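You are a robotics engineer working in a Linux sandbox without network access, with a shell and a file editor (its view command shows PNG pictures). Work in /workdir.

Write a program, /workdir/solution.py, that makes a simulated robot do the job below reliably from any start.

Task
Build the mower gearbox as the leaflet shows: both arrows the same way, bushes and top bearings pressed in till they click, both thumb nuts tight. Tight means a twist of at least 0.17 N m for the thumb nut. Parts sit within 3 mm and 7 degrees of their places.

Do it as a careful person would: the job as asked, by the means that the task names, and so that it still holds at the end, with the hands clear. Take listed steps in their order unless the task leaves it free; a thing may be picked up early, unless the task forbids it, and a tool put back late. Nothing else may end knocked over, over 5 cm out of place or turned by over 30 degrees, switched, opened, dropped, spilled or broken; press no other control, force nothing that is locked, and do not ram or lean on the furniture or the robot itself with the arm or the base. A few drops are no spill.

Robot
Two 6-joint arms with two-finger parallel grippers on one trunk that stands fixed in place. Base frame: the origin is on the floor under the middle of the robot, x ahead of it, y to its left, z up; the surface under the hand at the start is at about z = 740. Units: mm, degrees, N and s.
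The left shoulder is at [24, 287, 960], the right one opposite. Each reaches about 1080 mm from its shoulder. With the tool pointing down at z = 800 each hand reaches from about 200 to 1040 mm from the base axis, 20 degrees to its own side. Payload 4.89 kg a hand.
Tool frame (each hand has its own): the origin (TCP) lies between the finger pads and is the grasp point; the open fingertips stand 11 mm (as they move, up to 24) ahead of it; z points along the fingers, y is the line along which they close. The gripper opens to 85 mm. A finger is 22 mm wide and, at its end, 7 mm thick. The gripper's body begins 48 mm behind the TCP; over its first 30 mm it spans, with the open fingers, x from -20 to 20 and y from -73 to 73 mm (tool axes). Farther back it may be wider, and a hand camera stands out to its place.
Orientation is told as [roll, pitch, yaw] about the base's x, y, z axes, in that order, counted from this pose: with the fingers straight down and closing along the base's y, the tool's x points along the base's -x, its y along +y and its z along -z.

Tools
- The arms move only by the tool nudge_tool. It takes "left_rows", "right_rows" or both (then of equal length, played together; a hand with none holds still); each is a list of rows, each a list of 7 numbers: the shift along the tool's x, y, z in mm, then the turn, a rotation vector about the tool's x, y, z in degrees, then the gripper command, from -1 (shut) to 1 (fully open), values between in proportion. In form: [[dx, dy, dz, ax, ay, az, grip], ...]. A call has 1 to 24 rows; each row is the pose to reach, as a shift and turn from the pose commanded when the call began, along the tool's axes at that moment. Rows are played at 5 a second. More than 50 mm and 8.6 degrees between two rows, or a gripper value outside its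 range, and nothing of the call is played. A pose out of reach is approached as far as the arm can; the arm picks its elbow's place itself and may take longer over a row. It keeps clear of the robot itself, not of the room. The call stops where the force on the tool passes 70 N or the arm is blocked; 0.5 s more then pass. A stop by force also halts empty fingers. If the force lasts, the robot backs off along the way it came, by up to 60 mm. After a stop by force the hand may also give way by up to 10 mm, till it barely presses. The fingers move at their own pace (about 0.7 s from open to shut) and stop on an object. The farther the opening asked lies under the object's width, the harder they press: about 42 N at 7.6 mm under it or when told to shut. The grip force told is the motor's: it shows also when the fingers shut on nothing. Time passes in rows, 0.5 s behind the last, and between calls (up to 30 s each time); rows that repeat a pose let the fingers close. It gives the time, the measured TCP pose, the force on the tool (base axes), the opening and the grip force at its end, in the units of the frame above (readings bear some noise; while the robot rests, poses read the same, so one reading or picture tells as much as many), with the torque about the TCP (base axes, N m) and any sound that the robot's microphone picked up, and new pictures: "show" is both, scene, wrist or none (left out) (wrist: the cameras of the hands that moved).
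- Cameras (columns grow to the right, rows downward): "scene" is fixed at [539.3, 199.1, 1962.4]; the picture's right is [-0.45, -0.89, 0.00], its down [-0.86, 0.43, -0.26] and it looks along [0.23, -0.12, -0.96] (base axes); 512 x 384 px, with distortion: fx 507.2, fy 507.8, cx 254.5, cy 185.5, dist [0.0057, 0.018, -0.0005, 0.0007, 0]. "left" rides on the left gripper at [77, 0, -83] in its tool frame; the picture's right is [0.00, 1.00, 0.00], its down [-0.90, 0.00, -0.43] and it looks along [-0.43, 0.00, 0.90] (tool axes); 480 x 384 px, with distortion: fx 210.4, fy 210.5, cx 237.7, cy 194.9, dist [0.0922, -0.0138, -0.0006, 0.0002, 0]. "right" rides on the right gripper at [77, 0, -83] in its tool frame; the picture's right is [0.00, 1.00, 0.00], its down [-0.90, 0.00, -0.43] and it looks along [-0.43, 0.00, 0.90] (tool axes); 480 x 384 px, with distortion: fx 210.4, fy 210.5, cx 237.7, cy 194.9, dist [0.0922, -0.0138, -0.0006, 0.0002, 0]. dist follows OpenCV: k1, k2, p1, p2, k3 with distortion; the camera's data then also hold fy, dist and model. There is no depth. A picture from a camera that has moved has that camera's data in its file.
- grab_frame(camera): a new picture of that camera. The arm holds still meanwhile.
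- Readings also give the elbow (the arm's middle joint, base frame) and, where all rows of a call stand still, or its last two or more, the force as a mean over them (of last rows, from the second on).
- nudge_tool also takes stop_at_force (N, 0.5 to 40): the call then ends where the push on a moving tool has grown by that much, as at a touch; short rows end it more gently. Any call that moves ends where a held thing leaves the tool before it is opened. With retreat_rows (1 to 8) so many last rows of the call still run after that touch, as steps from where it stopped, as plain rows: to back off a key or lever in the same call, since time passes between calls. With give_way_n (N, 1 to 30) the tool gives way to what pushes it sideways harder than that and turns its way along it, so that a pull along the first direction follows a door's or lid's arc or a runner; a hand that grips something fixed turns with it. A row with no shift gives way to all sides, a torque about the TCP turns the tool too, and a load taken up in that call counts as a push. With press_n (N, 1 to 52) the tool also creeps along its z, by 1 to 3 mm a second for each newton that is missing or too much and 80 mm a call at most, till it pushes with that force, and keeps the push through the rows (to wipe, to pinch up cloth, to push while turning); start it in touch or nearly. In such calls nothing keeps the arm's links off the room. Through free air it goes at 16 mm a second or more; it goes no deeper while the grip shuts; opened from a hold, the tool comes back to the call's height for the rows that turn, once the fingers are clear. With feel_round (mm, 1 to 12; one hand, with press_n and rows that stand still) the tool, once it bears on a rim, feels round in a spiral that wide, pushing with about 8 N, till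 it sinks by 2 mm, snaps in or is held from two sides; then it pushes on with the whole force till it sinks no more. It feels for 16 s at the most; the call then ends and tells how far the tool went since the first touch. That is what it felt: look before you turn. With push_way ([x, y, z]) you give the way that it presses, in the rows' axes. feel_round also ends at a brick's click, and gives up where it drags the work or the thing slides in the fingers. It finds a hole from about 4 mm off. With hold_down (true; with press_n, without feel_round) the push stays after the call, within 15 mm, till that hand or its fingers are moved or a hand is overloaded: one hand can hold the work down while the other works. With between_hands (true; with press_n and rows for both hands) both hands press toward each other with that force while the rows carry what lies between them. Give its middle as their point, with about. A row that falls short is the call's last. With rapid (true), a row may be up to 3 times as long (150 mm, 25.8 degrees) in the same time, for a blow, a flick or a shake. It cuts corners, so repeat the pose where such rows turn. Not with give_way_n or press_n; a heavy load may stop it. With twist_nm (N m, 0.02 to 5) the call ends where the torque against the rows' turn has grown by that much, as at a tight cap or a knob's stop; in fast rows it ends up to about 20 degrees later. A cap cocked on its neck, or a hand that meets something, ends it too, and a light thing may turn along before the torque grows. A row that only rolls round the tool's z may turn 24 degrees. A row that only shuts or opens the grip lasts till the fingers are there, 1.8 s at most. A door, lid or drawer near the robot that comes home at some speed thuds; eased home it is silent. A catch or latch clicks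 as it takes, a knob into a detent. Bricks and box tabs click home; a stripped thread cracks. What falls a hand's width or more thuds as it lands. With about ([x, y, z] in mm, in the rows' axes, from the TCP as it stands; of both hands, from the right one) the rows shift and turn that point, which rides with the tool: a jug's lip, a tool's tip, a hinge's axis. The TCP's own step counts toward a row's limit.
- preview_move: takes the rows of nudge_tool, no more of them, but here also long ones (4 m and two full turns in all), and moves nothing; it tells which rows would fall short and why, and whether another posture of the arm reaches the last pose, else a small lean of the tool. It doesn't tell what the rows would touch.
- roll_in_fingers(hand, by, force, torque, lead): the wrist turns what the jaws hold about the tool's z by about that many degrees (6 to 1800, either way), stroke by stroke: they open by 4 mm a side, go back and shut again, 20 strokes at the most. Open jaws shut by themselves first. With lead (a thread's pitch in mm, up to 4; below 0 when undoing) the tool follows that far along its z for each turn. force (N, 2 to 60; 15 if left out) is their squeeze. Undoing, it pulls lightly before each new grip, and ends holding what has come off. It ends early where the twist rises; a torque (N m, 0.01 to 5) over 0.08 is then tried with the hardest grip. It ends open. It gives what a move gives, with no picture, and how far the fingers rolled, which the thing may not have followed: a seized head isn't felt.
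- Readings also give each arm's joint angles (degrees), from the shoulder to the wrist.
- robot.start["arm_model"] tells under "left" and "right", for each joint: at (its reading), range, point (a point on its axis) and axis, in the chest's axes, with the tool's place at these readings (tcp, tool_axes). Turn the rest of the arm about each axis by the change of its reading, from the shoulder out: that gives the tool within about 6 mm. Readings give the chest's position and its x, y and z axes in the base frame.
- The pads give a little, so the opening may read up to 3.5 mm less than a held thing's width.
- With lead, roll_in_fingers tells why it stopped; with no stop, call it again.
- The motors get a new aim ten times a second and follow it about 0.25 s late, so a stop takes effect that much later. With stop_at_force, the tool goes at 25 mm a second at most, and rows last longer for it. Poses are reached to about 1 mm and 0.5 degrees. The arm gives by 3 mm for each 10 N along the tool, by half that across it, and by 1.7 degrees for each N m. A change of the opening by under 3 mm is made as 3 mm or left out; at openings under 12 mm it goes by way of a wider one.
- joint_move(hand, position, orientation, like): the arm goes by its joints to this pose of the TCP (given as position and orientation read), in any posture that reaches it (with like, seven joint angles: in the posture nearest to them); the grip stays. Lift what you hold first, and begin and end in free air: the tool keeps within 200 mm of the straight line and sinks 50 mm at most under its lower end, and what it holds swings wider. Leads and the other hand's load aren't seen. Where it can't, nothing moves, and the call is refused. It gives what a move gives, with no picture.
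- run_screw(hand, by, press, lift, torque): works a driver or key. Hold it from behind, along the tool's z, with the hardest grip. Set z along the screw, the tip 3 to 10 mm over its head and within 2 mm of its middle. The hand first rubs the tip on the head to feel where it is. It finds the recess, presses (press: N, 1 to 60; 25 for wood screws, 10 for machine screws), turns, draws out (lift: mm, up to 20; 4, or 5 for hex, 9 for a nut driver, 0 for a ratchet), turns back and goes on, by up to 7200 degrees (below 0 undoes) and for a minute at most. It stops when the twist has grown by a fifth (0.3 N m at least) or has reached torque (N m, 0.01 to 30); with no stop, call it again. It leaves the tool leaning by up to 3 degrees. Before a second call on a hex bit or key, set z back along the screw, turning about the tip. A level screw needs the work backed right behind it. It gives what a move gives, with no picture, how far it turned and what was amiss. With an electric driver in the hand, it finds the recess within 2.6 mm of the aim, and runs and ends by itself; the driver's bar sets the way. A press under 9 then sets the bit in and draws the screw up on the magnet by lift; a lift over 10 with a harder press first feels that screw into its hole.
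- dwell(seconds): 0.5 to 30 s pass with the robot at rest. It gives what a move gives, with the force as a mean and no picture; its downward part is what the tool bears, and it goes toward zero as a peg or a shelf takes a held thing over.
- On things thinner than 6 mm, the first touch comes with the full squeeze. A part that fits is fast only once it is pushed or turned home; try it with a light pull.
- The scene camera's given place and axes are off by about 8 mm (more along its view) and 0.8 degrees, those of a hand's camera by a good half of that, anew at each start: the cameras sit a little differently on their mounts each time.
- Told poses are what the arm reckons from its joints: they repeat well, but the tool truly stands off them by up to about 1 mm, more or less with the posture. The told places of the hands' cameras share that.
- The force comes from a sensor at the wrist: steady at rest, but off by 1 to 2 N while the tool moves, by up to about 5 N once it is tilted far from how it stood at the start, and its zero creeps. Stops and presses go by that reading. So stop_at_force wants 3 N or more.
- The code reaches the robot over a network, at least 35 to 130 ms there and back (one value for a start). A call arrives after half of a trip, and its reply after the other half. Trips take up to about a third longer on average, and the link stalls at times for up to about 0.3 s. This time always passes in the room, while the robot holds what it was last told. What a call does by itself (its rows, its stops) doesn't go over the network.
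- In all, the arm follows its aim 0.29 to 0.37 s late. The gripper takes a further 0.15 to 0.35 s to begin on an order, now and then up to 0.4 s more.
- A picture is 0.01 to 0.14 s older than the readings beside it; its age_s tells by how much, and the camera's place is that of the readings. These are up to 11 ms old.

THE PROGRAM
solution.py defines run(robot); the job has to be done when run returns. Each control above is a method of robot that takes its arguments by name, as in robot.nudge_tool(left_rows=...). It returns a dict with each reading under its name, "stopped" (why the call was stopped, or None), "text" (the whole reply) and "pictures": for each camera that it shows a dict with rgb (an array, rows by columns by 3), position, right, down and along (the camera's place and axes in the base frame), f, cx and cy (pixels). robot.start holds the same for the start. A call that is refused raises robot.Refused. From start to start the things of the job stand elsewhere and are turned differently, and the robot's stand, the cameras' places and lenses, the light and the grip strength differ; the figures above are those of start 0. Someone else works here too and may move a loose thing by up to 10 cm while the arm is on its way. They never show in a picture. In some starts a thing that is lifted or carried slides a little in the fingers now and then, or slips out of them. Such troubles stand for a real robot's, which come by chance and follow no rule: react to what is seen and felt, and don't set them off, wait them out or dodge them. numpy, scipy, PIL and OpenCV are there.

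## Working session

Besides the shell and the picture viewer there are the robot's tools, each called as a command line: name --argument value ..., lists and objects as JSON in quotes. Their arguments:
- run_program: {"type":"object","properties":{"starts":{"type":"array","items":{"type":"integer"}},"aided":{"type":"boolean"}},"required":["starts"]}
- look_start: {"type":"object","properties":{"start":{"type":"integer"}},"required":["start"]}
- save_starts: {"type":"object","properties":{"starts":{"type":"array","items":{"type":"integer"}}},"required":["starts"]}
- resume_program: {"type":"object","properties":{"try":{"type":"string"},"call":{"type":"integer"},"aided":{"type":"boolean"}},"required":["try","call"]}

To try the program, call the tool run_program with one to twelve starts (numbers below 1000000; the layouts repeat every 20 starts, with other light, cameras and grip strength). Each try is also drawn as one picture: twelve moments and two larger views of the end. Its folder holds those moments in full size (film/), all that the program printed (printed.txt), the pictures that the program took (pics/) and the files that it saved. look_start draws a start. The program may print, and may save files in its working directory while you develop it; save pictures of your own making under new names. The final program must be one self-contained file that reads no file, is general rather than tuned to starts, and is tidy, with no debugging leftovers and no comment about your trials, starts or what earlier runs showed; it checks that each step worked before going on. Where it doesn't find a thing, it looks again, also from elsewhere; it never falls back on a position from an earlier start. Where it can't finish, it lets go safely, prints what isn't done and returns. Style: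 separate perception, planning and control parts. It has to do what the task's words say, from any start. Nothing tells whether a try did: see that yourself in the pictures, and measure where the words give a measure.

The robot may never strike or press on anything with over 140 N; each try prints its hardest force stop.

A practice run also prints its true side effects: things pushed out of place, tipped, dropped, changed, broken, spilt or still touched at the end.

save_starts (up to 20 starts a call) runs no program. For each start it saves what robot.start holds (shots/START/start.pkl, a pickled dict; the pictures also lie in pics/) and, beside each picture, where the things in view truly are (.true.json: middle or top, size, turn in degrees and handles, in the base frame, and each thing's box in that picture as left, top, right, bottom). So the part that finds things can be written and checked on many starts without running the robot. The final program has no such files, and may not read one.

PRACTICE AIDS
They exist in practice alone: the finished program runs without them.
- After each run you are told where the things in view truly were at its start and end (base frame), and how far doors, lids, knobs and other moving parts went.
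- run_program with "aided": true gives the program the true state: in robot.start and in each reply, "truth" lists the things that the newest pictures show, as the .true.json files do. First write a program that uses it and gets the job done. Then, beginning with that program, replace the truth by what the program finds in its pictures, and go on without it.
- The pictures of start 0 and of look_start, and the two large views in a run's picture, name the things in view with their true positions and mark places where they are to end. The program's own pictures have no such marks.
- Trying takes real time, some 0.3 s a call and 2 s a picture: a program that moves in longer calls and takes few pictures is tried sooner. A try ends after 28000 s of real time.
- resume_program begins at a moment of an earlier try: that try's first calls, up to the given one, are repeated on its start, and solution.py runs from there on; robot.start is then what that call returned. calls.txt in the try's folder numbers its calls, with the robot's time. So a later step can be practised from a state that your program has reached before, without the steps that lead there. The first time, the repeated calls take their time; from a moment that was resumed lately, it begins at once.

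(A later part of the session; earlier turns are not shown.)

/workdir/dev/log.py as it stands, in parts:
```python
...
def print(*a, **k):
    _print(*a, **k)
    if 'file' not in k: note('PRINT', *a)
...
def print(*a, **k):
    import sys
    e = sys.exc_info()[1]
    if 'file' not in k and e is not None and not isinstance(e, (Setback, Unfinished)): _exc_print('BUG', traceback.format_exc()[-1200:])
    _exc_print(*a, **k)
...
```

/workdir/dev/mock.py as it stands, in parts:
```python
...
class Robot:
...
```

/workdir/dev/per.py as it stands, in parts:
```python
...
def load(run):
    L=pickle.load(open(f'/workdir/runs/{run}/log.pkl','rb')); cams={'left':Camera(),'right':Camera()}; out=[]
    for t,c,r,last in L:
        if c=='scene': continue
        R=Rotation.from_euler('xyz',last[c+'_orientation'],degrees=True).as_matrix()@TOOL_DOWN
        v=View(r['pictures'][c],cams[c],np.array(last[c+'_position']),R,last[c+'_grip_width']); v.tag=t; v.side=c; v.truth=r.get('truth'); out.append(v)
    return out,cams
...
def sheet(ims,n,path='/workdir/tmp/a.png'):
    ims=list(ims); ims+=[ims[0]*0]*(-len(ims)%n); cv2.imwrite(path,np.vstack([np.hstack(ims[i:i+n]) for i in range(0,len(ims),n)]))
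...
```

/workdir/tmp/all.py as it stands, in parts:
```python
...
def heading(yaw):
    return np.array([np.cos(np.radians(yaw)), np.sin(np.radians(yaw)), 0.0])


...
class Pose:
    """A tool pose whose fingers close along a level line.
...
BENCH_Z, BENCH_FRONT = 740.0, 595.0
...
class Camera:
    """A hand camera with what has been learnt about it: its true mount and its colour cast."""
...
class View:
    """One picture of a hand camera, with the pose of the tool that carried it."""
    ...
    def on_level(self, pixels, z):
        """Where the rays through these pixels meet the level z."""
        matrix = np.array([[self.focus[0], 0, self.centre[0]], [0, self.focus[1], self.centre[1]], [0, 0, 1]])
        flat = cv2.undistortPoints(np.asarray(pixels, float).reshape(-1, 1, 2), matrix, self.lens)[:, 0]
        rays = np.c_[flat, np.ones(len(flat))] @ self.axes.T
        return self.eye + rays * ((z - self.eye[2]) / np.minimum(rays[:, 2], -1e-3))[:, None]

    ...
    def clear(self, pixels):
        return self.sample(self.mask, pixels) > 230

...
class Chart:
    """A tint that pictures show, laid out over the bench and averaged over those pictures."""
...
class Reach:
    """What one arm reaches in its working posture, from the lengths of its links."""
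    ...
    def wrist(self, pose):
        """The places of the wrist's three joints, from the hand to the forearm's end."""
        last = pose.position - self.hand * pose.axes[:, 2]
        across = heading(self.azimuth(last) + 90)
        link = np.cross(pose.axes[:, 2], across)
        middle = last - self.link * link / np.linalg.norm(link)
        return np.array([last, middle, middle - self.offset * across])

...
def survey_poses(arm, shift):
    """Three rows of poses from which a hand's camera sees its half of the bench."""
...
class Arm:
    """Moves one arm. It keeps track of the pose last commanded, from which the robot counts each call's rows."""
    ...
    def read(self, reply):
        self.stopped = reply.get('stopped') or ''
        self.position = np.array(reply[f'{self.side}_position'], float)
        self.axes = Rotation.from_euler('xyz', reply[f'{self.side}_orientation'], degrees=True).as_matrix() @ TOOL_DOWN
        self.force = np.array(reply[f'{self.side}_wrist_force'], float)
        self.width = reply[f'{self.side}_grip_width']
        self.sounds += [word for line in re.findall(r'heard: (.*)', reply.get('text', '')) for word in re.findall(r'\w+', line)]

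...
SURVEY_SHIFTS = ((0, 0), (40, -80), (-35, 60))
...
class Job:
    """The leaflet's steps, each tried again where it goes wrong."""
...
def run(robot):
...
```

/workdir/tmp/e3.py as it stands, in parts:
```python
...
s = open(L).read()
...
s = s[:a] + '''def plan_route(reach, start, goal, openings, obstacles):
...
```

```bash
cd /workdir; cat > dev/wy.py <<'EOF'
import sys
msrc=open('/workdir/dev/mock.py').read().split('\n',1)[1]
exec(open('/workdir/dev/per.py').read())
NOMAIN=1
exec(msrc)
Y=[]
_f=Arm.follow
def fol(s,poses,**k):
    for p in poses: w=s.reach.wrist(p); Y.append((w[:,1].min(),w[:,1].max()))
    return _f(s,poses,**k)
Arm.follow=fol
N=0; r=Robot(0); job=Job(r)
for arm in job.arms:
    for sh in SURVEY_SHIFTS:
        w=np.array([arm.reach.wrist(p) for p in survey_poses(arm,sh)]); print(arm.side,sh,w[...,1].min().round(),w[...,1].max().round())
for N in range(20):
    th=[t for f in glob.glob(f'/workdir/shots/{N}/pics/*.true.json') for t in json.load(open(f))['things']]
    ys=[t['centre'][1] for t in th]; Y.clear()
    import io,contextlib
    with contextlib.redirect_stdout(io.StringIO()): run(Robot(N))
    print(N,'parts',min(ys),max(ys),'base',[t['centre'][1] for t in th if 'base' in t['name']][0],'wrist',np.min(Y).round(),np.max(Y).round())
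EOF
python3 dev/wy.py
```

```text
left (0, 0) 50.0 676.0
left (40, -80) -30.0 622.0
left (-35, 60) 110.0 719.0
right (0, 0) -655.0 -60.0
right (40, -80) -718.0 -140.0
right (-35, 60) -611.0 0.0
0 parts -326.0 596.0 base -93.0 wrist -595.0 676.0
1 parts -407.0 318.0 base -38.0 wrist -595.0 595.0
2 parts -460.0 400.0 base -42.0 wrist -615.0 595.0
3 parts -362.0 331.0 base -40.0 wrist -595.0 595.0
4 parts -416.0 446.0 base -29.0 wrist -595.0 595.0
5 parts -539.0 319.0 base -8.0 wrist -640.0 595.0
6 parts -335.0 400.0 base -52.0 wrist -595.0 595.0
7 parts -221.0 662.0 base 81.0 wrist -595.0 773.0
8 parts -306.0 446.0 base 45.0 wrist -595.0 617.0
9 parts -412.0 348.0 base -157.0 wrist -595.0 595.0
10 parts -364.0 564.0 base 83.0 wrist -595.0 707.0
11 parts -504.0 444.0 base 4.0 wrist -606.0 595.0
12 parts -490.0 419.0 base -39.0 wrist -595.0 595.0
13 parts -473.0 384.0 base -94.0 wrist -631.0 595.0
14 parts -335.0 444.0 base 33.0 wrist -595.0 605.0
15 parts -372.0 372.0 base -74.0 wrist -595.0 595.0
16 parts -346.0 382.0 base -84.0 wrist -595.0 595.0
17 parts -345.0 458.0 base 47.0 wrist -595.0 595.0
18 parts -249.0 540.0 base 50.0 wrist -595.0 681.0
19 parts -395.0 508.0 base -3.0 wrist -595.0 621.0
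```

```bash
cd /workdir; cat > tmp/w.py <<'EOF'
exec(open('/workdir/dev/per.py').read())
L=pickle.load(open('/workdir/runs/030_start9/log.pkl','rb'))
e=[e for e in L if e['call']==1841][0]; c=Camera(); c.error=e['error']; pic=dict(e['pic']); pic['rgb']=cv2.imdecode(pic['rgb'],1)
v=View(pic,c,e['position'],e['axes'],e['width'])
print(v.on_level([(186,92),(194,270)],0.0), v.on_level([(263,50),(263,300)],740.0))
st=pickle.load(open('/workdir/shots/9/start.pkl','rb')); r=Reach(st['arm_model']['left'],np.array(st['chest position']))
for e in L:
    if e['call'] in (1839,1841,1843):
        a=e['axes']; yaw=np.degrees(np.arctan2(-a[0,1],a[1,1])); p=Pose(e['position'],yaw,np.degrees(np.arctan2(a[:,2]@heading(yaw),-a[2,2]))); print(p.yaw,p.tilt,r.wrist(p))
EOF
python3 tmp/w.py; python3 - <<'EOF'
import cv2,numpy as np
ims=[cv2.resize(cv2.imread(f'/workdir/shots/{n}/pics/000_scene.png'),(320,240)) for n in range(20)]
cv2.imwrite('/workdir/tmp/a.png',np.vstack([np.hstack(ims[i:i+5]) for i in range(0,20,5)]))
EOF
```

```text
[[1319.43  808.35    0.  ]
 [ 493.98  834.02    0.  ]] [[1151.96  572.98  740.  ]
 [ 869.63  575.66  740.  ]]
-121.90000030461836 -30.000264513476818 [[ 940.74  437.34 1078.35]
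 [ 848.81  421.32 1042.46]
 [ 825.8   553.4  1042.46]]
178.07378105734352 -15.200042642008725 [[ 937.76  603.93 1116.92]
 [ 846.9   570.09 1092.55]
 [ 800.1   695.72 1092.55]]
178.13065978061726 -43.90006623849971 [[ 823.73  606.98 1038.44]
 [ 754.56  576.8   972.86]
 [ 700.94  699.68  972.86]]
```

View /workdir/tmp/a.png

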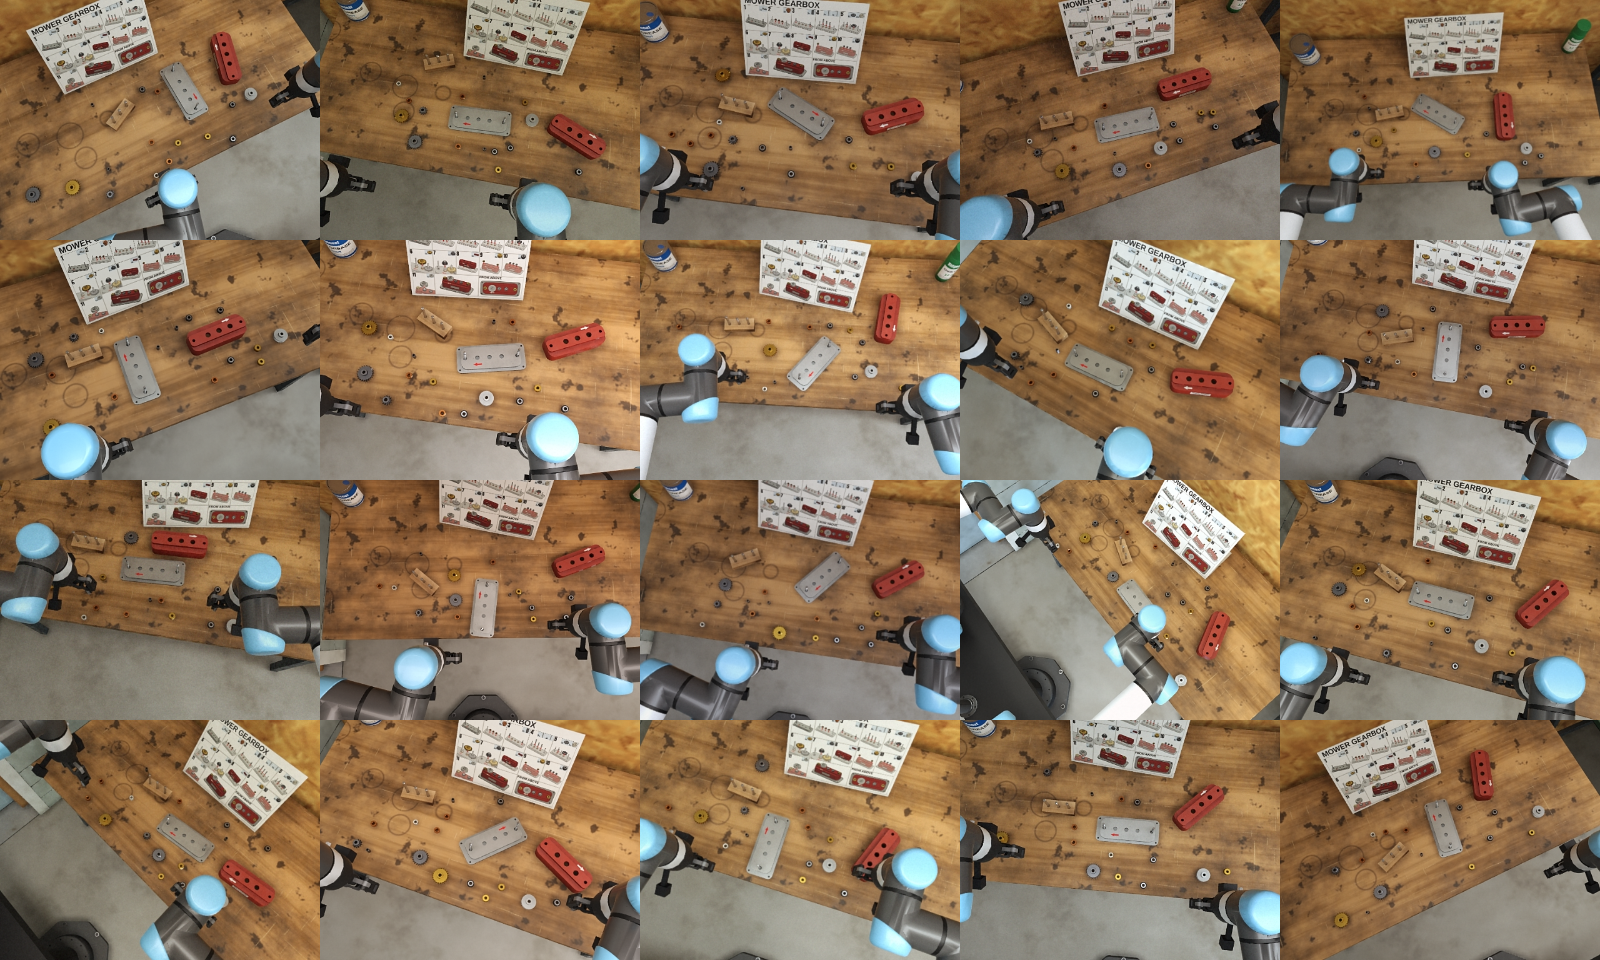

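```bash
cd /workdir; ls runs | tr '\n' ' '; cat > tmp/w.py <<'EOF'
exec(open('/workdir/dev/per.py').read())
ims=[]
for n in range(20):
    rs=sorted(r for r in glob.glob(f'/workdir/runs/0[23]*_start{n}/log.pkl') if r.split('/')[3][:3] in ('026','027','029','030'))
    if not rs: continue
    L=pickle.load(open(rs[-1],'rb')); cams={'left':Camera(),'right':Camera()}; vs=[]
    for e in L[:50]: c=cams[e['side']]; c.error,c.wood=e['error'],e['wood']
    for e in L[:44]:
        pic=dict(e['pic']); pic['rgb']=cv2.imdecode(pic['rgb'],1); vs.append(View(pic,cams[e['side']],e['position'],e['axes'],e['width']))
    del L
    ch=Chart(vs,greyness,BENCH_Z)
    wood=(ch.seen&(ch.values<0.5))[(ch.XS>650)&(ch.XS<950)].mean(0)
    off=ch.YS[wood<0.3]
    print(n,rs[-1].split('/')[3],off[off<-450].max(initial=-820),off[off>450].min(initial=820))
    ims.append(cv2.resize((np.where(ch.seen,ch.values*200,255)).astype(np.uint8)[::-1,::-1],None,fx=.6,fy=.6))
sheet(ims,4)
EOF
python3 tmp/w.py
```

```text
002_start4 003_start0 004_start0 005_start0 006_start0 006_start10 006_start2 006_start4 007_start0 008_start0 009_start0 010_start0 011_start0 012_start0 013_start0 014_start0 015_start0 016_start0 017_start0 018_start0 019_start0 020_start21 020_start22 020_start23 020_start24 020_start25 020_start26 020_start29 020_start30 020_start32 020_start33 020_start36 020_start39 021_start0 021_start1 021_start2 021_start3 021_start4 021_start5 021_start6 021_start7 022_start1 022_start11 022_start15 022_start3 022_start8 022_start9 023_start0 023_start1 023_start3 023_start4 023_start5 023_start6 024_start0 024_start1 024_start2 024_start3 024_start5 024_start7 025_start0 025_start1 025_start2 025_start3 025_start5 025_start7 026_start10 026_start11 026_start12 026_start13 026_start8 026_start9 027_start14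 027_start15 027_start16 027_start17 027_start18 027_start19 028_start0 028_start1 028_start2 028_start3 028_start4 028_start5 029_start0 029_start1 029_start2 029_start3 029_start4 029_start5 030_start10 030_start11 030_start6 030_start7 030_start8 030_start9 0 029_start0 -679.0 776.0
1 029_start1 -820.0 677.0
2 029_start2 -820.0 680.0
3 029_start3 -778.0 683.0
4 029_start4 -820.0 683.0
5 029_start5 -820.0 716.0
6 030_start6 -820.0 677.0
7 030_start7 -643.0 820.0
8 030_start8 -679.0 776.0
9 030_start9 -820.0 578.0
10 030_start10 -679.0 776.0
11 030_start11 -820.0 677.0
12 026_start12 -820.0 725.0
13 026_start13 -781.0 677.0
14 027_start14 -820.0 773.0
15 027_start15 -778.0 677.0
16 027_start16 -820.0 680.0
17 027_start17 -820.0 740.0
18 027_start18 -679.0 776.0
19 027_start19 -679.0 776.0
```

View /workdir/tmp/a.png

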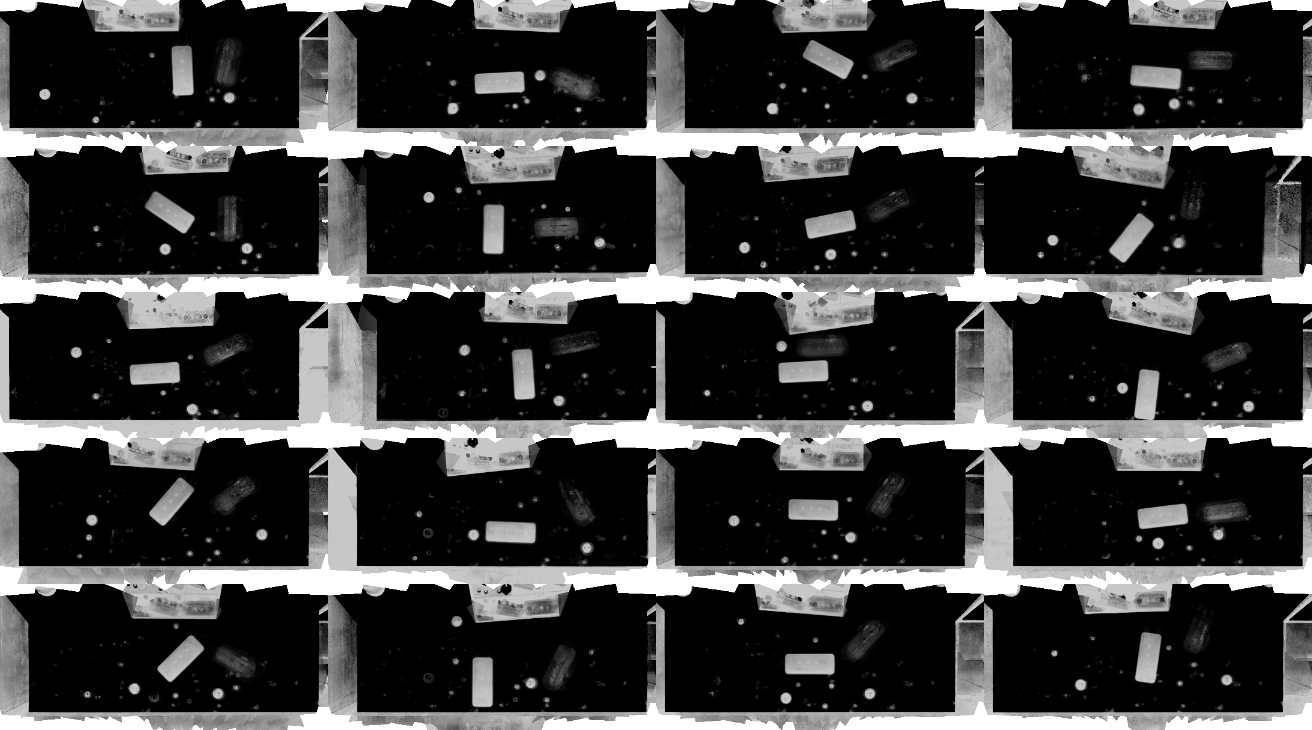

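```bash
cd /workdir; ls; wc -l src/*.py dev/*.py; cat dev/b.sh dev/ed.py
```

```text
__pycache__
dev
pics
runs
shots
solution.py
src
start0
tmp
    64 src/00_head.py
   107 src/05_kit.py
   249 src/10_view.py
   235 src/12_base.py
   262 src/14_parts.py
   198 src/16_strays.py
    73 src/20_reach.py
   260 src/22_scene.py
   324 src/24_plans.py
    99 src/30_arm.py
   232 src/32_crew.py
   148 src/38_scout.py
   311 src/40_job.py
    31 dev/ba1.py
    31 dev/ba2.py
   112 dev/c1.py
    31 dev/c2.py
    29 dev/c3.py
    28 dev/d0.py
    11 dev/d1.py
     8 dev/d2.py
    16 dev/d3.py
    16 dev/d4.py
    12 dev/d5.py
    17 dev/d6.py
    20 dev/d7.py
     9 dev/d8.py
    13 dev/d9.py
    45 dev/drop.py
    20 dev/e1.py
     5 dev/ed.py
    45 dev/f1.py
    32 dev/f2.py
    27 dev/f3.py
    17 dev/f4.py
    10 dev/f5.py
    20 dev/f6.py
     9 dev/h1.py
   117 dev/log.py
    19 dev/m1.py
    35 dev/m2.py
    67 dev/mlib.py
    72 dev/mock.py
    77 dev/near.py
    18 dev/p1.py
    12 dev/p2.py
    17 dev/p3.py
    14 dev/p4.py
    18 dev/p5.py
    21 dev/p6.py
    43 dev/per.py
    25 dev/reach.py
    57 dev/rec.py
    19 dev/s1.py
    10 dev/s2.py
    31 dev/slip.py
    14 dev/t1.py
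    10 dev/t2.py
    13 dev/t3.py
     7 dev/v.py
    39 dev/vw.py
    21 dev/wy.py
    29 dev/x1.py
    48 dev/x2.py
    26 dev/x3.py
    51 dev/xlib.py
  4106 total
#!/bin/bash
# b.sh [dev file or ''] [python line] : solution = src + dev/log.py + file + line
cd /workdir; cat src/*.py dev/log.py $1 > solution.py; echo "$2" >> solution.py; python3 -m py_compile solution.py
def sub(path, old, new):
    path='/workdir/'+path
    s=open(path).read(); assert s.count(old)==1,(path,old,s.count(old)); open(path,'w').write(s.replace(old,new))
K,V,B,P,S,H,C,L,A,W,R,J='src/05_kit.py src/10_view.py src/12_base.py src/14_parts.py src/16_strays.py src/20_reach.py src/22_scene.py src/24_plans.py src/30_arm.py src/32_crew.py src/38_scout.py src/40_job.py'.split()
G='dev/log.py'
```

```bash
cd /workdir; cat src/00_head.py src/05_kit.py src/22_scene.py
```

```text
"""Builds the mower gearbox of the leaflet with two arms.

The file has five parts: the kit's measures, perception, planning, control and the job itself.
Lengths are in mm, angles in degrees and forces in N, all in the robot's base frame.
"""
import itertools
import re
from dataclasses import dataclass, field, replace
from functools import cached_property, lru_cache, partial

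import cv2
import numpy as np
from scipy.ndimage import gaussian_filter1d, maximum_filter
from scipy.optimize import least_squares, linear_sum_assignment
from scipy.spatial import cKDTree
from scipy.spatial.transform import Rotation

UP = np.array([0.0, 0.0, 1.0])
TOOL_DOWN = np.diag([-1.0, 1.0, -1.0])


def wrap(angle):
    return (angle + 180.0) % 360.0 - 180.0


def attitude(yaw, tilt=0.0):
    """The axes of a thing that is turned by yaw and whose top leans backwards by tilt."""
    (c, s, _), (ct, st, _) = heading(yaw), heading(tilt)
    return np.array([[c * ct, -s, -c * st], [s * ct, c, -s * st], [st, 0, ct]])


def heading(yaw):
    return np.array([np.cos(np.radians(yaw)), np.sin(np.radians(yaw)), 0.0])


def apart(a, b):
    """The level distance between two points."""
    return float(np.hypot(a[0] - b[0], a[1] - b[1]))


@dataclass(frozen=True)
class Pose:
    """A tool pose whose fingers close along a level line.

    At yaw 0 the camera is on the robot's side. A tilt below 0 lifts the camera.
    """
    position: np.ndarray
    yaw: float = 0.0
    tilt: float = 0.0

    @cached_property
    def axes(self):
        return attitude(self.yaw, self.tilt) @ TOOL_DOWN

    def moved(self, shift):
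        return replace(self, position=self.position + shift)

    def raised(self, height):
        return self.moved(height * UP)

    def at_height(self, z):
        return self.raised(z - self.position[2])


# ----------------------------------------------------------------------------------------------
# The kit. The base's and the cover's own frames lie under their middle hole, x along the arrow.
# ----------------------------------------------------------------------------------------------

BENCH_Z, BENCH_FRONT = 740.0, 595.0
HOLES = (43.125, 0.0, -43.125)
STUDS = (86.25, -98.25)
BODY_MIDDLE = -6.0
FLANGE_TOP, DECK_TOP, STUD_TOP = 7.0, 18.0, 87.0
COVER_SHOULDER, COVER_TOP = 44.0, 56.0
BASE_HALF, COVER_HALF, RACK_HALF = (122.0, 50.0), (106.0, 40.0), (62.0, 25.0)
RACK_FLOOR, RACK_TOP, RACK_HOLES = 6.0, 28.0, (40.0, 0.0, -40.0)


@dataclass(frozen=True, eq=False)
class Shape:
    """A thing that the fingers can take. Heights count from its foot as it stands upright."""
    name: str
    tiers: tuple          # its cross-section, from below: bottom, top, radius
    grip_height: float    # where the fingertips end when they hold it by its top tier

    @property
    def height(self):
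        return self.tiers[-1][1]

    @property
    def radius(self):
        return max(radius for _, _, radius in self.tiers)

    def depth(self, tilt):
        """How far its middle lies over its lowest point when it is so tilted."""
        cos, sin, _ = heading(tilt)
        return max(radius * abs(sin) + (self.height / 2 - z) * cos for bottom, top, radius in self.tiers for z in (bottom, top))

    def top(self, tilt):
        return self.depth(tilt) + self.depth(tilt + 180)


@dataclass(frozen=True, eq=False)
class Kind(Shape):
    """A kind of round part."""
    count: int
    metal: str
    face: tuple           # the inner and outer radius of its top face
    bore: tuple           # the bore's radius, and how far under the top it begins
    rests: tuple          # the tilts at which it can lie still
    rims: tuple           # circular edges seen from above: height, radius
    lower_rims: tuple = ()
    cores: tuple = ()     # what is solid of its toothed or grooved tiers: bottom, top, radius

    @property
    def walls(self):
        """The tiers that are smooth cylinders."""
        return tuple(tier for tier in self.tiers if not any(tier[0] <= core[0] < tier[1] for core in self.cores))

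    @property
    def alike_both_ways(self):
        return len(self.tiers) == 1


BASE = Shape('base', ((0, FLANGE_TOP, 50), (FLANGE_TOP, DECK_TOP, 40)), FLANGE_TOP + 2.5)
COVER = Shape('cover', ((0, COVER_SHOULDER, 40), (COVER_SHOULDER, COVER_TOP, 21)), COVER_SHOULDER + 2)
BUSH = Kind('bush', ((0, 10, 7.5), (10, 18, 11)), 10.5, 3, 'bronze', (6.7, 10.6), (5.4, 1.2), (0, 70, 90, 180),
            ((17.5, 11), (10, 11), (0.5, 7.5)))
DOWEL = Kind('dowel', ((0, 22, 6),), 13, 2, 'steel', (3.9, 5.4), (3.9, 0), (0, 90), ((21.1, 5.9), (0.7, 5.9)))
SPACER = Kind('spacer', ((0, 12, 9),), 4, 1, 'steel', (5.0, 9.0), (5.2, 0.5), (0, 90), ((12, 8.95), (0.8, 8.95)))
LARGE_GEAR = Kind('large gear', ((0, 9.7, 30), (9.7, 23, 11.1)), 13, 1, 'steel', (5.8, 10.2), (5.3, 0.5), (0, 90, 145, 180),
                  ((22.2, 11.2), (9.7, 24.5)), ((0, 24.5),), ((0, 9.7, 24.5),))
DOUBLE_GEAR = Kind('double gear', ((0, 12, 17), (12, 21.6, 30), (21.6, 32, 11.1)), 23.5, 1, 'brass', (5.5, 10.1), (5.35, 0.5),
                   (0, 43, 90, 151, 180), ((31.2, 11.2), (21.6, 24.6)), ((12, 24.6), (0, 11)), ((12, 21.6, 24.6), (0, 12, 11)))
SMALL_GEAR = Kind('small gear', ((0, 10, 17), (10, 20, 11.1)), 11.5, 1, 'steel', (5.5, 10.5), (5.4, 0.4), (0, 90, 120, 180),
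                  ((19.3, 11.1),), ((0, 11),), ((0, 10, 11),))
NUT = Kind('thumb nut', ((0, 14, 11.9),), 4, 2, 'brass', (5.3, 11.1), (4.4, 1.0), (0, 90), ((13.2, 11.9), (0.7, 11.9)))
BEARING = Kind('top bearing', ((0, 8, 9), (8, 16, 12.4)), 8.5, 3, 'steel', (5.6, 9.1), (5.5, 0), (0, 66, 90, 180),
               ((16, 9.3), (14.5, 12.5), (8, 12.5), (0.5, 9)))
PULLEY = Kind('pulley', ((0, 14, 25), (14, 23, 11)), 15.5, 1, 'steel', (5.2, 11.0), (5.2, 0), (0, 90, 147, 180),
              ((23, 11), (14, 11), (14, 25), (2, 25)), (), ((12.5, 14, 25), (0, 2, 25), (2, 12.5, 19)))
SHORT_SHAFT = Kind('short shaft', ((0, 74, 5),), 56, 2, 'steel', (3.3, 4.9), (), (0, 58, 68, 90), ((74, 3.9), (1.1, 5)))
LONG_SHAFT = Kind('long shaft', ((0, 94, 5),), 76, 1, 'steel', (3.3, 4.9), (), (0, 58, 72, 90), ((94, 3.9), (1.1, 5)))
SHAFTS = (LONG_SHAFT, SHORT_SHAFT)
RINGS = (BUSH, DOWEL, SPACER, LARGE_GEAR, DOUBLE_GEAR, SMALL_GEAR, NUT, BEARING, PULLEY)


@dataclass(frozen=True, eq=False)
class Seat:
    """Where a part belongs, along the base. Heights are those of its foot over the bench."""
    kind: Shape
    along: float
    height: float
    entries: tuple        # where it meets a hole or a pin on its way down
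    teeth: float = 0.0    # where its teeth meet those of its neighbour
    snaps: bool = False


BUSH_SEATS = [Seat(BUSH, along, 8, (DECK_TOP,), snaps=True) for along in HOLES]
DOWEL_SEATS = [Seat(DOWEL, along, 7, (STUD_TOP, DECK_TOP)) for along in STUDS]
SHAFT_SEATS = [Seat(kind, along, 7, (26,)) for kind, along in zip((LONG_SHAFT, SHORT_SHAFT, SHORT_SHAFT), HOLES)]
GEAR_SEATS = [Seat(SPACER, HOLES[0], 26, (101,)), Seat(LARGE_GEAR, HOLES[2], 26, (81,)),
              Seat(DOUBLE_GEAR, HOLES[1], 26, (81,), teeth=35.7), Seat(SMALL_GEAR, HOLES[0], 38, (101,), teeth=47.7)]
COVER_SEAT = Seat(COVER, BODY_MIDDLE, DECK_TOP, (101, STUD_TOP, 29))
NUT_SEATS = [Seat(NUT, along, 74, (STUD_TOP,)) for along in STUDS]
BEARING_SEATS = [Seat(BEARING, along, 66, (top, 74), snaps=True) for along, top in zip(HOLES, (101, 81, 81))]
PULLEY_SEAT = Seat(PULLEY, HOLES[0], 82, (101,))
SEATS = BUSH_SEATS + DOWEL_SEATS + SHAFT_SEATS + GEAR_SEATS + NUT_SEATS + BEARING_SEATS + [PULLEY_SEAT]
THREAD_START, THREAD_PITCH = 81.4, 1.25


def line(start, goal, step, turn=8.0):
    """Evenly spaced poses from just after start up to goal."""
    shift, swing, lean = goal.position - start.position, goal.yaw - start.yaw, goal.tilt - start.tilt
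    count = int(np.ceil(max(np.linalg.norm(shift) / step, np.hypot(swing, lean) / turn, 1e-6)))
    return [Pose(start.position + shift * t, start.yaw + swing * t, start.tilt + lean * t) for t in np.arange(1, count + 1) / count]


def prism(half, corner, top, bottom=0.0):
    """Points on the top and the walls of an upright block with rounded corners."""
    half = np.array(half, float)
    grid = np.stack(np.meshgrid(*(np.linspace(-h, h, int(h / 3) + 2) for h in half), indexing='ij'), -1)
    core = np.clip(grid, corner - half, half - corner)
    grid = core + (grid - core) * corner / np.maximum(np.linalg.norm(grid - core, axis=-1, keepdims=True), corner)
    rim = np.concatenate([grid[0], grid[-1], grid[1:-1, 0], grid[1:-1, -1]])
    layers = [np.insert(grid.reshape(-1, 2), 2, top, 1)] + [np.insert(rim, 2, z, 1) for z in np.arange(top - 7, bottom, -7)]
    return np.concatenate(layers)


def column(radius, top, bottom=0.0):
    return prism((radius, radius), radius, top, bottom)


def part_points(part):
    kind = part.kind
    if part.tilt % 180 == 0 or kind in RINGS:
        points = np.concatenate([column(radius, top, bottom) for bottom, top, radius in kind.tiers])
    else:
        points = np.arange(0, kind.height + 1, 4)[:, None, None] * UP + column(kind.radius, 0)
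    return points.reshape(-1, 3) @ part.axes.T + part.origin


BODY = BODY_MIDDLE * heading(0)
STUD_POINTS = np.concatenate([column(4, STUD_TOP) + along * heading(0) for along in STUDS])
BASE_POINTS = np.r_[prism(BASE_HALF, 12, FLANGE_TOP) + BODY, prism(COVER_HALF, 25, DECK_TOP, FLANGE_TOP) + BODY, STUD_POINTS]
COVER_POINTS = np.r_[prism(COVER_HALF, 25, COVER_SHOULDER), prism((106, 21), 14, COVER_TOP, COVER_SHOULDER)] + BODY
RACK_POINTS = prism(RACK_HALF, 1, RACK_TOP)


@dataclass
class Scene:
    """What is known of the bench: where things stand and how far the gearbox is built."""
    base: Frame = None
    cover: Frame = None           # as long as it is loose
    rack: Frame = None
    leaflet: tuple = None
    loose: list = field(default_factory=list)
    filled: list = field(default_factory=list)
    covered: bool = False
    doubted: list = field(default_factory=list)    # BASE, COVER and parts, where they have to be found again
    felt: list = field(default_factory=list)       # places where the hand has met something unseen
    suspected: list = field(default_factory=list)  # the places where a part that is searched for may be
    disproved: list = field(default_factory=list)  # parts that the fingers did not find as they had been seen

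    def gearbox_outline(self, eye):
        return gearbox_outline(eye, self.filled, self.covered)

    def in_seat(self, seat):
        return Part(seat.kind, self.base.point(seat.along, 0, seat.height))

    def parts(self, *left_out):
        return [part for part in self.loose if part not in left_out] + [self.in_seat(seat) for seat in self.filled]

    def astray(self, part):
        """Whether a loose part has fallen over, or is on the gearbox, where it may be cocked or in the way."""
        return bool(part.tilt) or beside(part.foot, self.base, BASE_HALF) < part.kind.radius - 3

    def on_thread(self, seat):
        """The loose nut that has dropped onto the thread of this seat's stud, if there is one."""
        seated = self.in_seat(seat).foot
        return next((part for part in self.loose if part.kind is seat.kind is NUT and apart(part.foot, seated) < 4 and part.foot[2] > seated[2] + 3), None)

    def leaflet_points(self):
        if not self.leaflet:
            return np.zeros((0, 3))
        right, left = self.leaflet
        along = (left - right) / apart(left, right)
        edge = right + np.arange(-20, apart(left, right) + 20, 10)[:, None] * along
        return np.concatenate([edge + z * (UP + 0.42 * np.cross(along, UP)) for z in np.arange(0, 270, 12)])

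    def obstacles(self, *left_out):
        """Points on everything that the hand must not hit."""
        points = [self.leaflet_points()] + [part_points(part) for part in self.parts(*left_out) + self.suspected]
        points += [column(2, place[2] - BENCH_Z) + np.r_[place[:2], BENCH_Z] for place in self.felt]
        if self.rack:
            points.append(self.rack.world(RACK_POINTS))
        if self.base and BASE not in left_out:
            points.append(self.base.world(np.r_[BASE_POINTS, COVER_POINTS + DECK_TOP * UP] if self.covered else BASE_POINTS))
        if self.cover and COVER not in left_out:
            points.append(self.cover.world(COVER_POINTS))
        return np.concatenate(points)

    def ground(self, part, change=None):
        """Where this part can have got to."""
        points = replace(self, loose=[], suspected=[], leaflet=None, felt=[], filled=[seat for seat in self.filled if seat.kind not in SHAFTS]).obstacles()
        perches = [Part(part.kind, self.base.point(seat.along, 0, height)) for seat in SEATS if seat.kind is part.kind and seat not in self.filled
                   for height in np.arange(seat.height, seat.height + 13, 2.0)]
        if self.rack and part.kind in SHAFTS:
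            perches += [Part(part.kind, self.rack.point(x, 0, RACK_FLOOR)) for x in RACK_HOLES]
        return Ground(self.base, points, self.leaflet_points(), perches, self.parts(part), self.disproved, change)

    def move_rack(self, rack):
        for part in self.loose:
            if part.kind in SHAFTS and not part.tilt and min(apart(part.foot, self.rack.point(x)) for x in RACK_HOLES) < 8:
                part.foot = rack.world(self.rack.local(part.foot))
        self.rack = rack

    def missing(self, kinds=RINGS):
        """One entry for each part that is neither built in nor known to be on the bench."""
        return [kind for kind in kinds for _ in range(kind.count - sum(thing.kind is kind for thing in self.loose + self.filled))]

    def news(self, places):
        """Those of the places seen where no part is known to stand."""
        bodies = [(frame, half) for frame, half in ((self.base, BASE_HALF), (self.cover, COVER_HALF)) if frame]
        return [place for place in places if all(beside(place[0].part.foot, *body) > 3 for body in bodies)
                and all(apart(place[0].part.foot, part.foot) > 10 for part in self.loose)]

    def add_missing(self, places):
        self.loose += [sighting.part for sighting in identify(self.news(places), self.missing())]

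    def note_moved(self, places):
        """Takes in parts that a picture shows in a new place and no longer in their old one."""
        unseen = [part for part in self.loose if all(apart(place[0].part.foot, part.foot) > 10 for place in places)]
        for best, *_ in self.news(places):
            near = [part for part in unseen if part.kind is best.part.kind and not part.tilt and apart(part.foot, best.part.foot) < 115]
            if near and best.agreement > 0.6:
                part = min(near, key=lambda part: apart(part.foot, best.part.foot))
                unseen.remove(part)
                part.foot = best.part.foot

    def disprove(self, part):
        self.doubted.append(part)
        self.disproved.append(replace(part))

    def misses(self, part):
        """How often the fingers have failed to take a part about where it is."""
        return sum(other.kind is part.kind and apart(other.foot, part.foot) < 20 for other in self.disproved)

    def lose(self, kind, place, yaw=0.0):
        """Notes that a thing has left the hand or its seat there, so that it is looked for."""
        place = np.r_[place[:2], BENCH_Z]
        if kind is COVER:
            self.cover = Frame(place - BODY_MIDDLE * heading(yaw), yaw)
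            self.doubted.append(COVER)
        else:
            self.loose.append(Part(kind, place))
            self.doubted.append(self.loose[-1])


@dataclass(frozen=True)
class Hold:
    """How a thing sits in the hand."""
    kind: Shape
    width: float
    middle: np.ndarray    # the thing's middle in the tool's frame
    tilt: float           # the tool's tilt where the thing is taken or set down
    lean: float = 0.0     # the thing's own tilt there
    slack: float = 4.5    # how much narrower it may turn out to be
    play: float = 8.0     # the gap between it and each open finger

    @property
    def opening(self):
        return min(self.width + 2 * self.play, FULL_OPENING)

    @property
    def tips(self):
        """How high the fingertips' lowest corner is over the thing's foot."""
        cos, sin, _ = heading(self.tilt)
        x, _, z = self.middle
        return self.kind.depth(self.lean) + x * sin - PAD_HALF * abs(sin) - (fingertip_lead(self.width) - z) * cos

    @property
    def hover(self):
        """The rise that brings the fingertips well over the thing."""
        return self.kind.top(self.lean) - self.tips + 13

    @property
    def box(self):
        half = np.array([COVER_HALF[0] if self.kind is COVER else self.kind.radius, self.kind.radius, self.kind.height / 2])
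        return np.array([np.c_[-half, half]])

    def pose(self, foot, yaw):
        turned = Pose(foot + self.kind.depth(self.lean) * UP, yaw, self.tilt)
        return turned.moved(-turned.axes @ self.middle)

    def turned(self, angle):
        return replace(self, tilt=self.tilt - angle, lean=self.lean - angle)

    def slid(self, along):
        """The hold that lies so much farther towards the thing's top."""
        return replace(self, middle=self.middle - along * attitude(0.0, self.lean)[:, 2] @ Pose(UP, 0.0, self.tilt).axes)


def upright_hold(kind, tilt, height=None):
    """The hold on a standing thing. A leaning finger is set so that its lowest corner ends at the height."""
    aside = np.clip(tilt / 4, -5, 5)
    tips = (height or kind.grip_height) + (PAD_HALF - abs(aside)) * abs(heading(tilt)[1])
    middle = np.array([aside, 0, fingertip_lead(2 * kind.tiers[-1][2])]) + Pose(UP, 0.0, tilt).axes[2] * (kind.height / 2 - tips)
    return Hold(kind, 2 * kind.tiers[-1][2], middle, tilt)


@lru_cache(maxsize=None)
def turning_hold(kind, tilt, lean, turn):
    """The hold across a fallen part's widest tier that grips most of it, even if the part lies a little off.

    The fingertips stay clear of the floor; a part that is only laid on its side may then drop by a few mm.
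    Gives None if there is no such hold.
    """
    bottom, top, radius = max(kind.tiers, key=lambda tier: tier[2])
    lead = fingertip_lead(2 * radius)
    middles = level_grid(30, 0.5)[:, [0, 2, 1]] + (lead - 10) * UP
    holds = Hold(kind, 2 * radius, middles.T, tilt, lean)
    before, after = holds.tips, holds.turned(turn).tips
    clear = (before > 0.7) & (after > (-0.5 if lean == turn else -6))
    middles, before, after = middles[clear], before[clear], after[clear]
    to_tool, gripped = Pose(UP, 0.0, tilt).axes, []
    line = (np.linspace(bottom + 0.5, top - 0.5, 40) - kind.height / 2)[:, None] * attitude(0.0, lean)[:, 2]
    for off in (-1.2, 1.2):
        x, _, z = (middles + ((line + off * heading(0)) @ to_tool)[:, None]).T
        gripped.append((top - bottom - 1) * ((np.abs(x) < PAD_HALF) & (z < lead) & (z > lead - PAD_LENGTH)).mean(1))
    gripped = np.min(gripped, 0)
    scores = np.minimum(gripped, 12) + 0.2 * (np.minimum(before, 4) + np.minimum(after, 3)) - 0.03 * np.linalg.norm(middles - (lead - 8) * UP, axis=1)
    scores[gripped < 3.5] = -np.inf
    return replace(holds, middle=middles[scores.argmax()]) if np.isfinite(scores).any() else None


def gap_to_boxes(points, boxes):
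    out = np.maximum(np.maximum(boxes[:, :, 0] - points[:, None], points[:, None] - boxes[:, :, 1]), 0)
    return np.sqrt((out * out).sum(2).min(initial=1e6))


def room(reach, poses, opening, obstacles, hold=None, least=-1.0, floor=BENCH_Z):
    """How near the wrist, the hand and its load come to the obstacles and the floor. The count ends once that is under least."""
    hand, gap = np.array([box for each in np.atleast_1d(opening) for box in hand_boxes(each)]), 40.0
    for pose in poses:
        solids = [(hand, pose.position, pose.axes)]
        if hold:
            solids.append((hold.box, pose.position + pose.axes @ hold.middle, attitude(pose.yaw, pose.tilt - hold.tilt + hold.lean)))
        for boxes, place, axes in solids:
            lowest = place[2] + (boxes * axes[2][:, None]).min(2).sum(1).min()
            near = obstacles[obstacles[:, 2] > lowest - gap]
            near = near[np.abs(near[:, :2] - place[:2]).max(1) < 200]
            gap = min(gap, lowest - floor, gap_to_boxes((near - place) @ axes, boxes))
        joints = reach.wrist(pose)
        joints = np.r_[joints, (joints[1:] + joints[:-1]) / 2]
        near = obstacles[obstacles[:, 2] > joints[:, 2].min() - WRIST_RADIUS - gap]
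        gap = min(gap, np.linalg.norm(near[:, None] - joints, axis=2).min(initial=1e3) - WRIST_RADIUS, joints[:, 2].min() - WRIST_RADIUS - BENCH_Z)
        if gap < least:
            break
    return gap


def room_to_descend(reach, hold, foot, yaw, obstacles):
    """The room for the open hand on its way straight down to a thing; below 0 if the arm does not reach it so."""
    pose = hold.pose(foot, yaw)
    if not (reach.holds(pose) and reach.holds(pose.raised(max(hold.hover, 34)))):
        return -1.0
    higher = obstacles[obstacles[:, 2] > foot[2] + hold.tips - 0.8]
    return room(reach, [pose.raised(rise) for rise in (0, 12, 25, 40, 60)], hold.opening, higher, least=3, floor=0)
```

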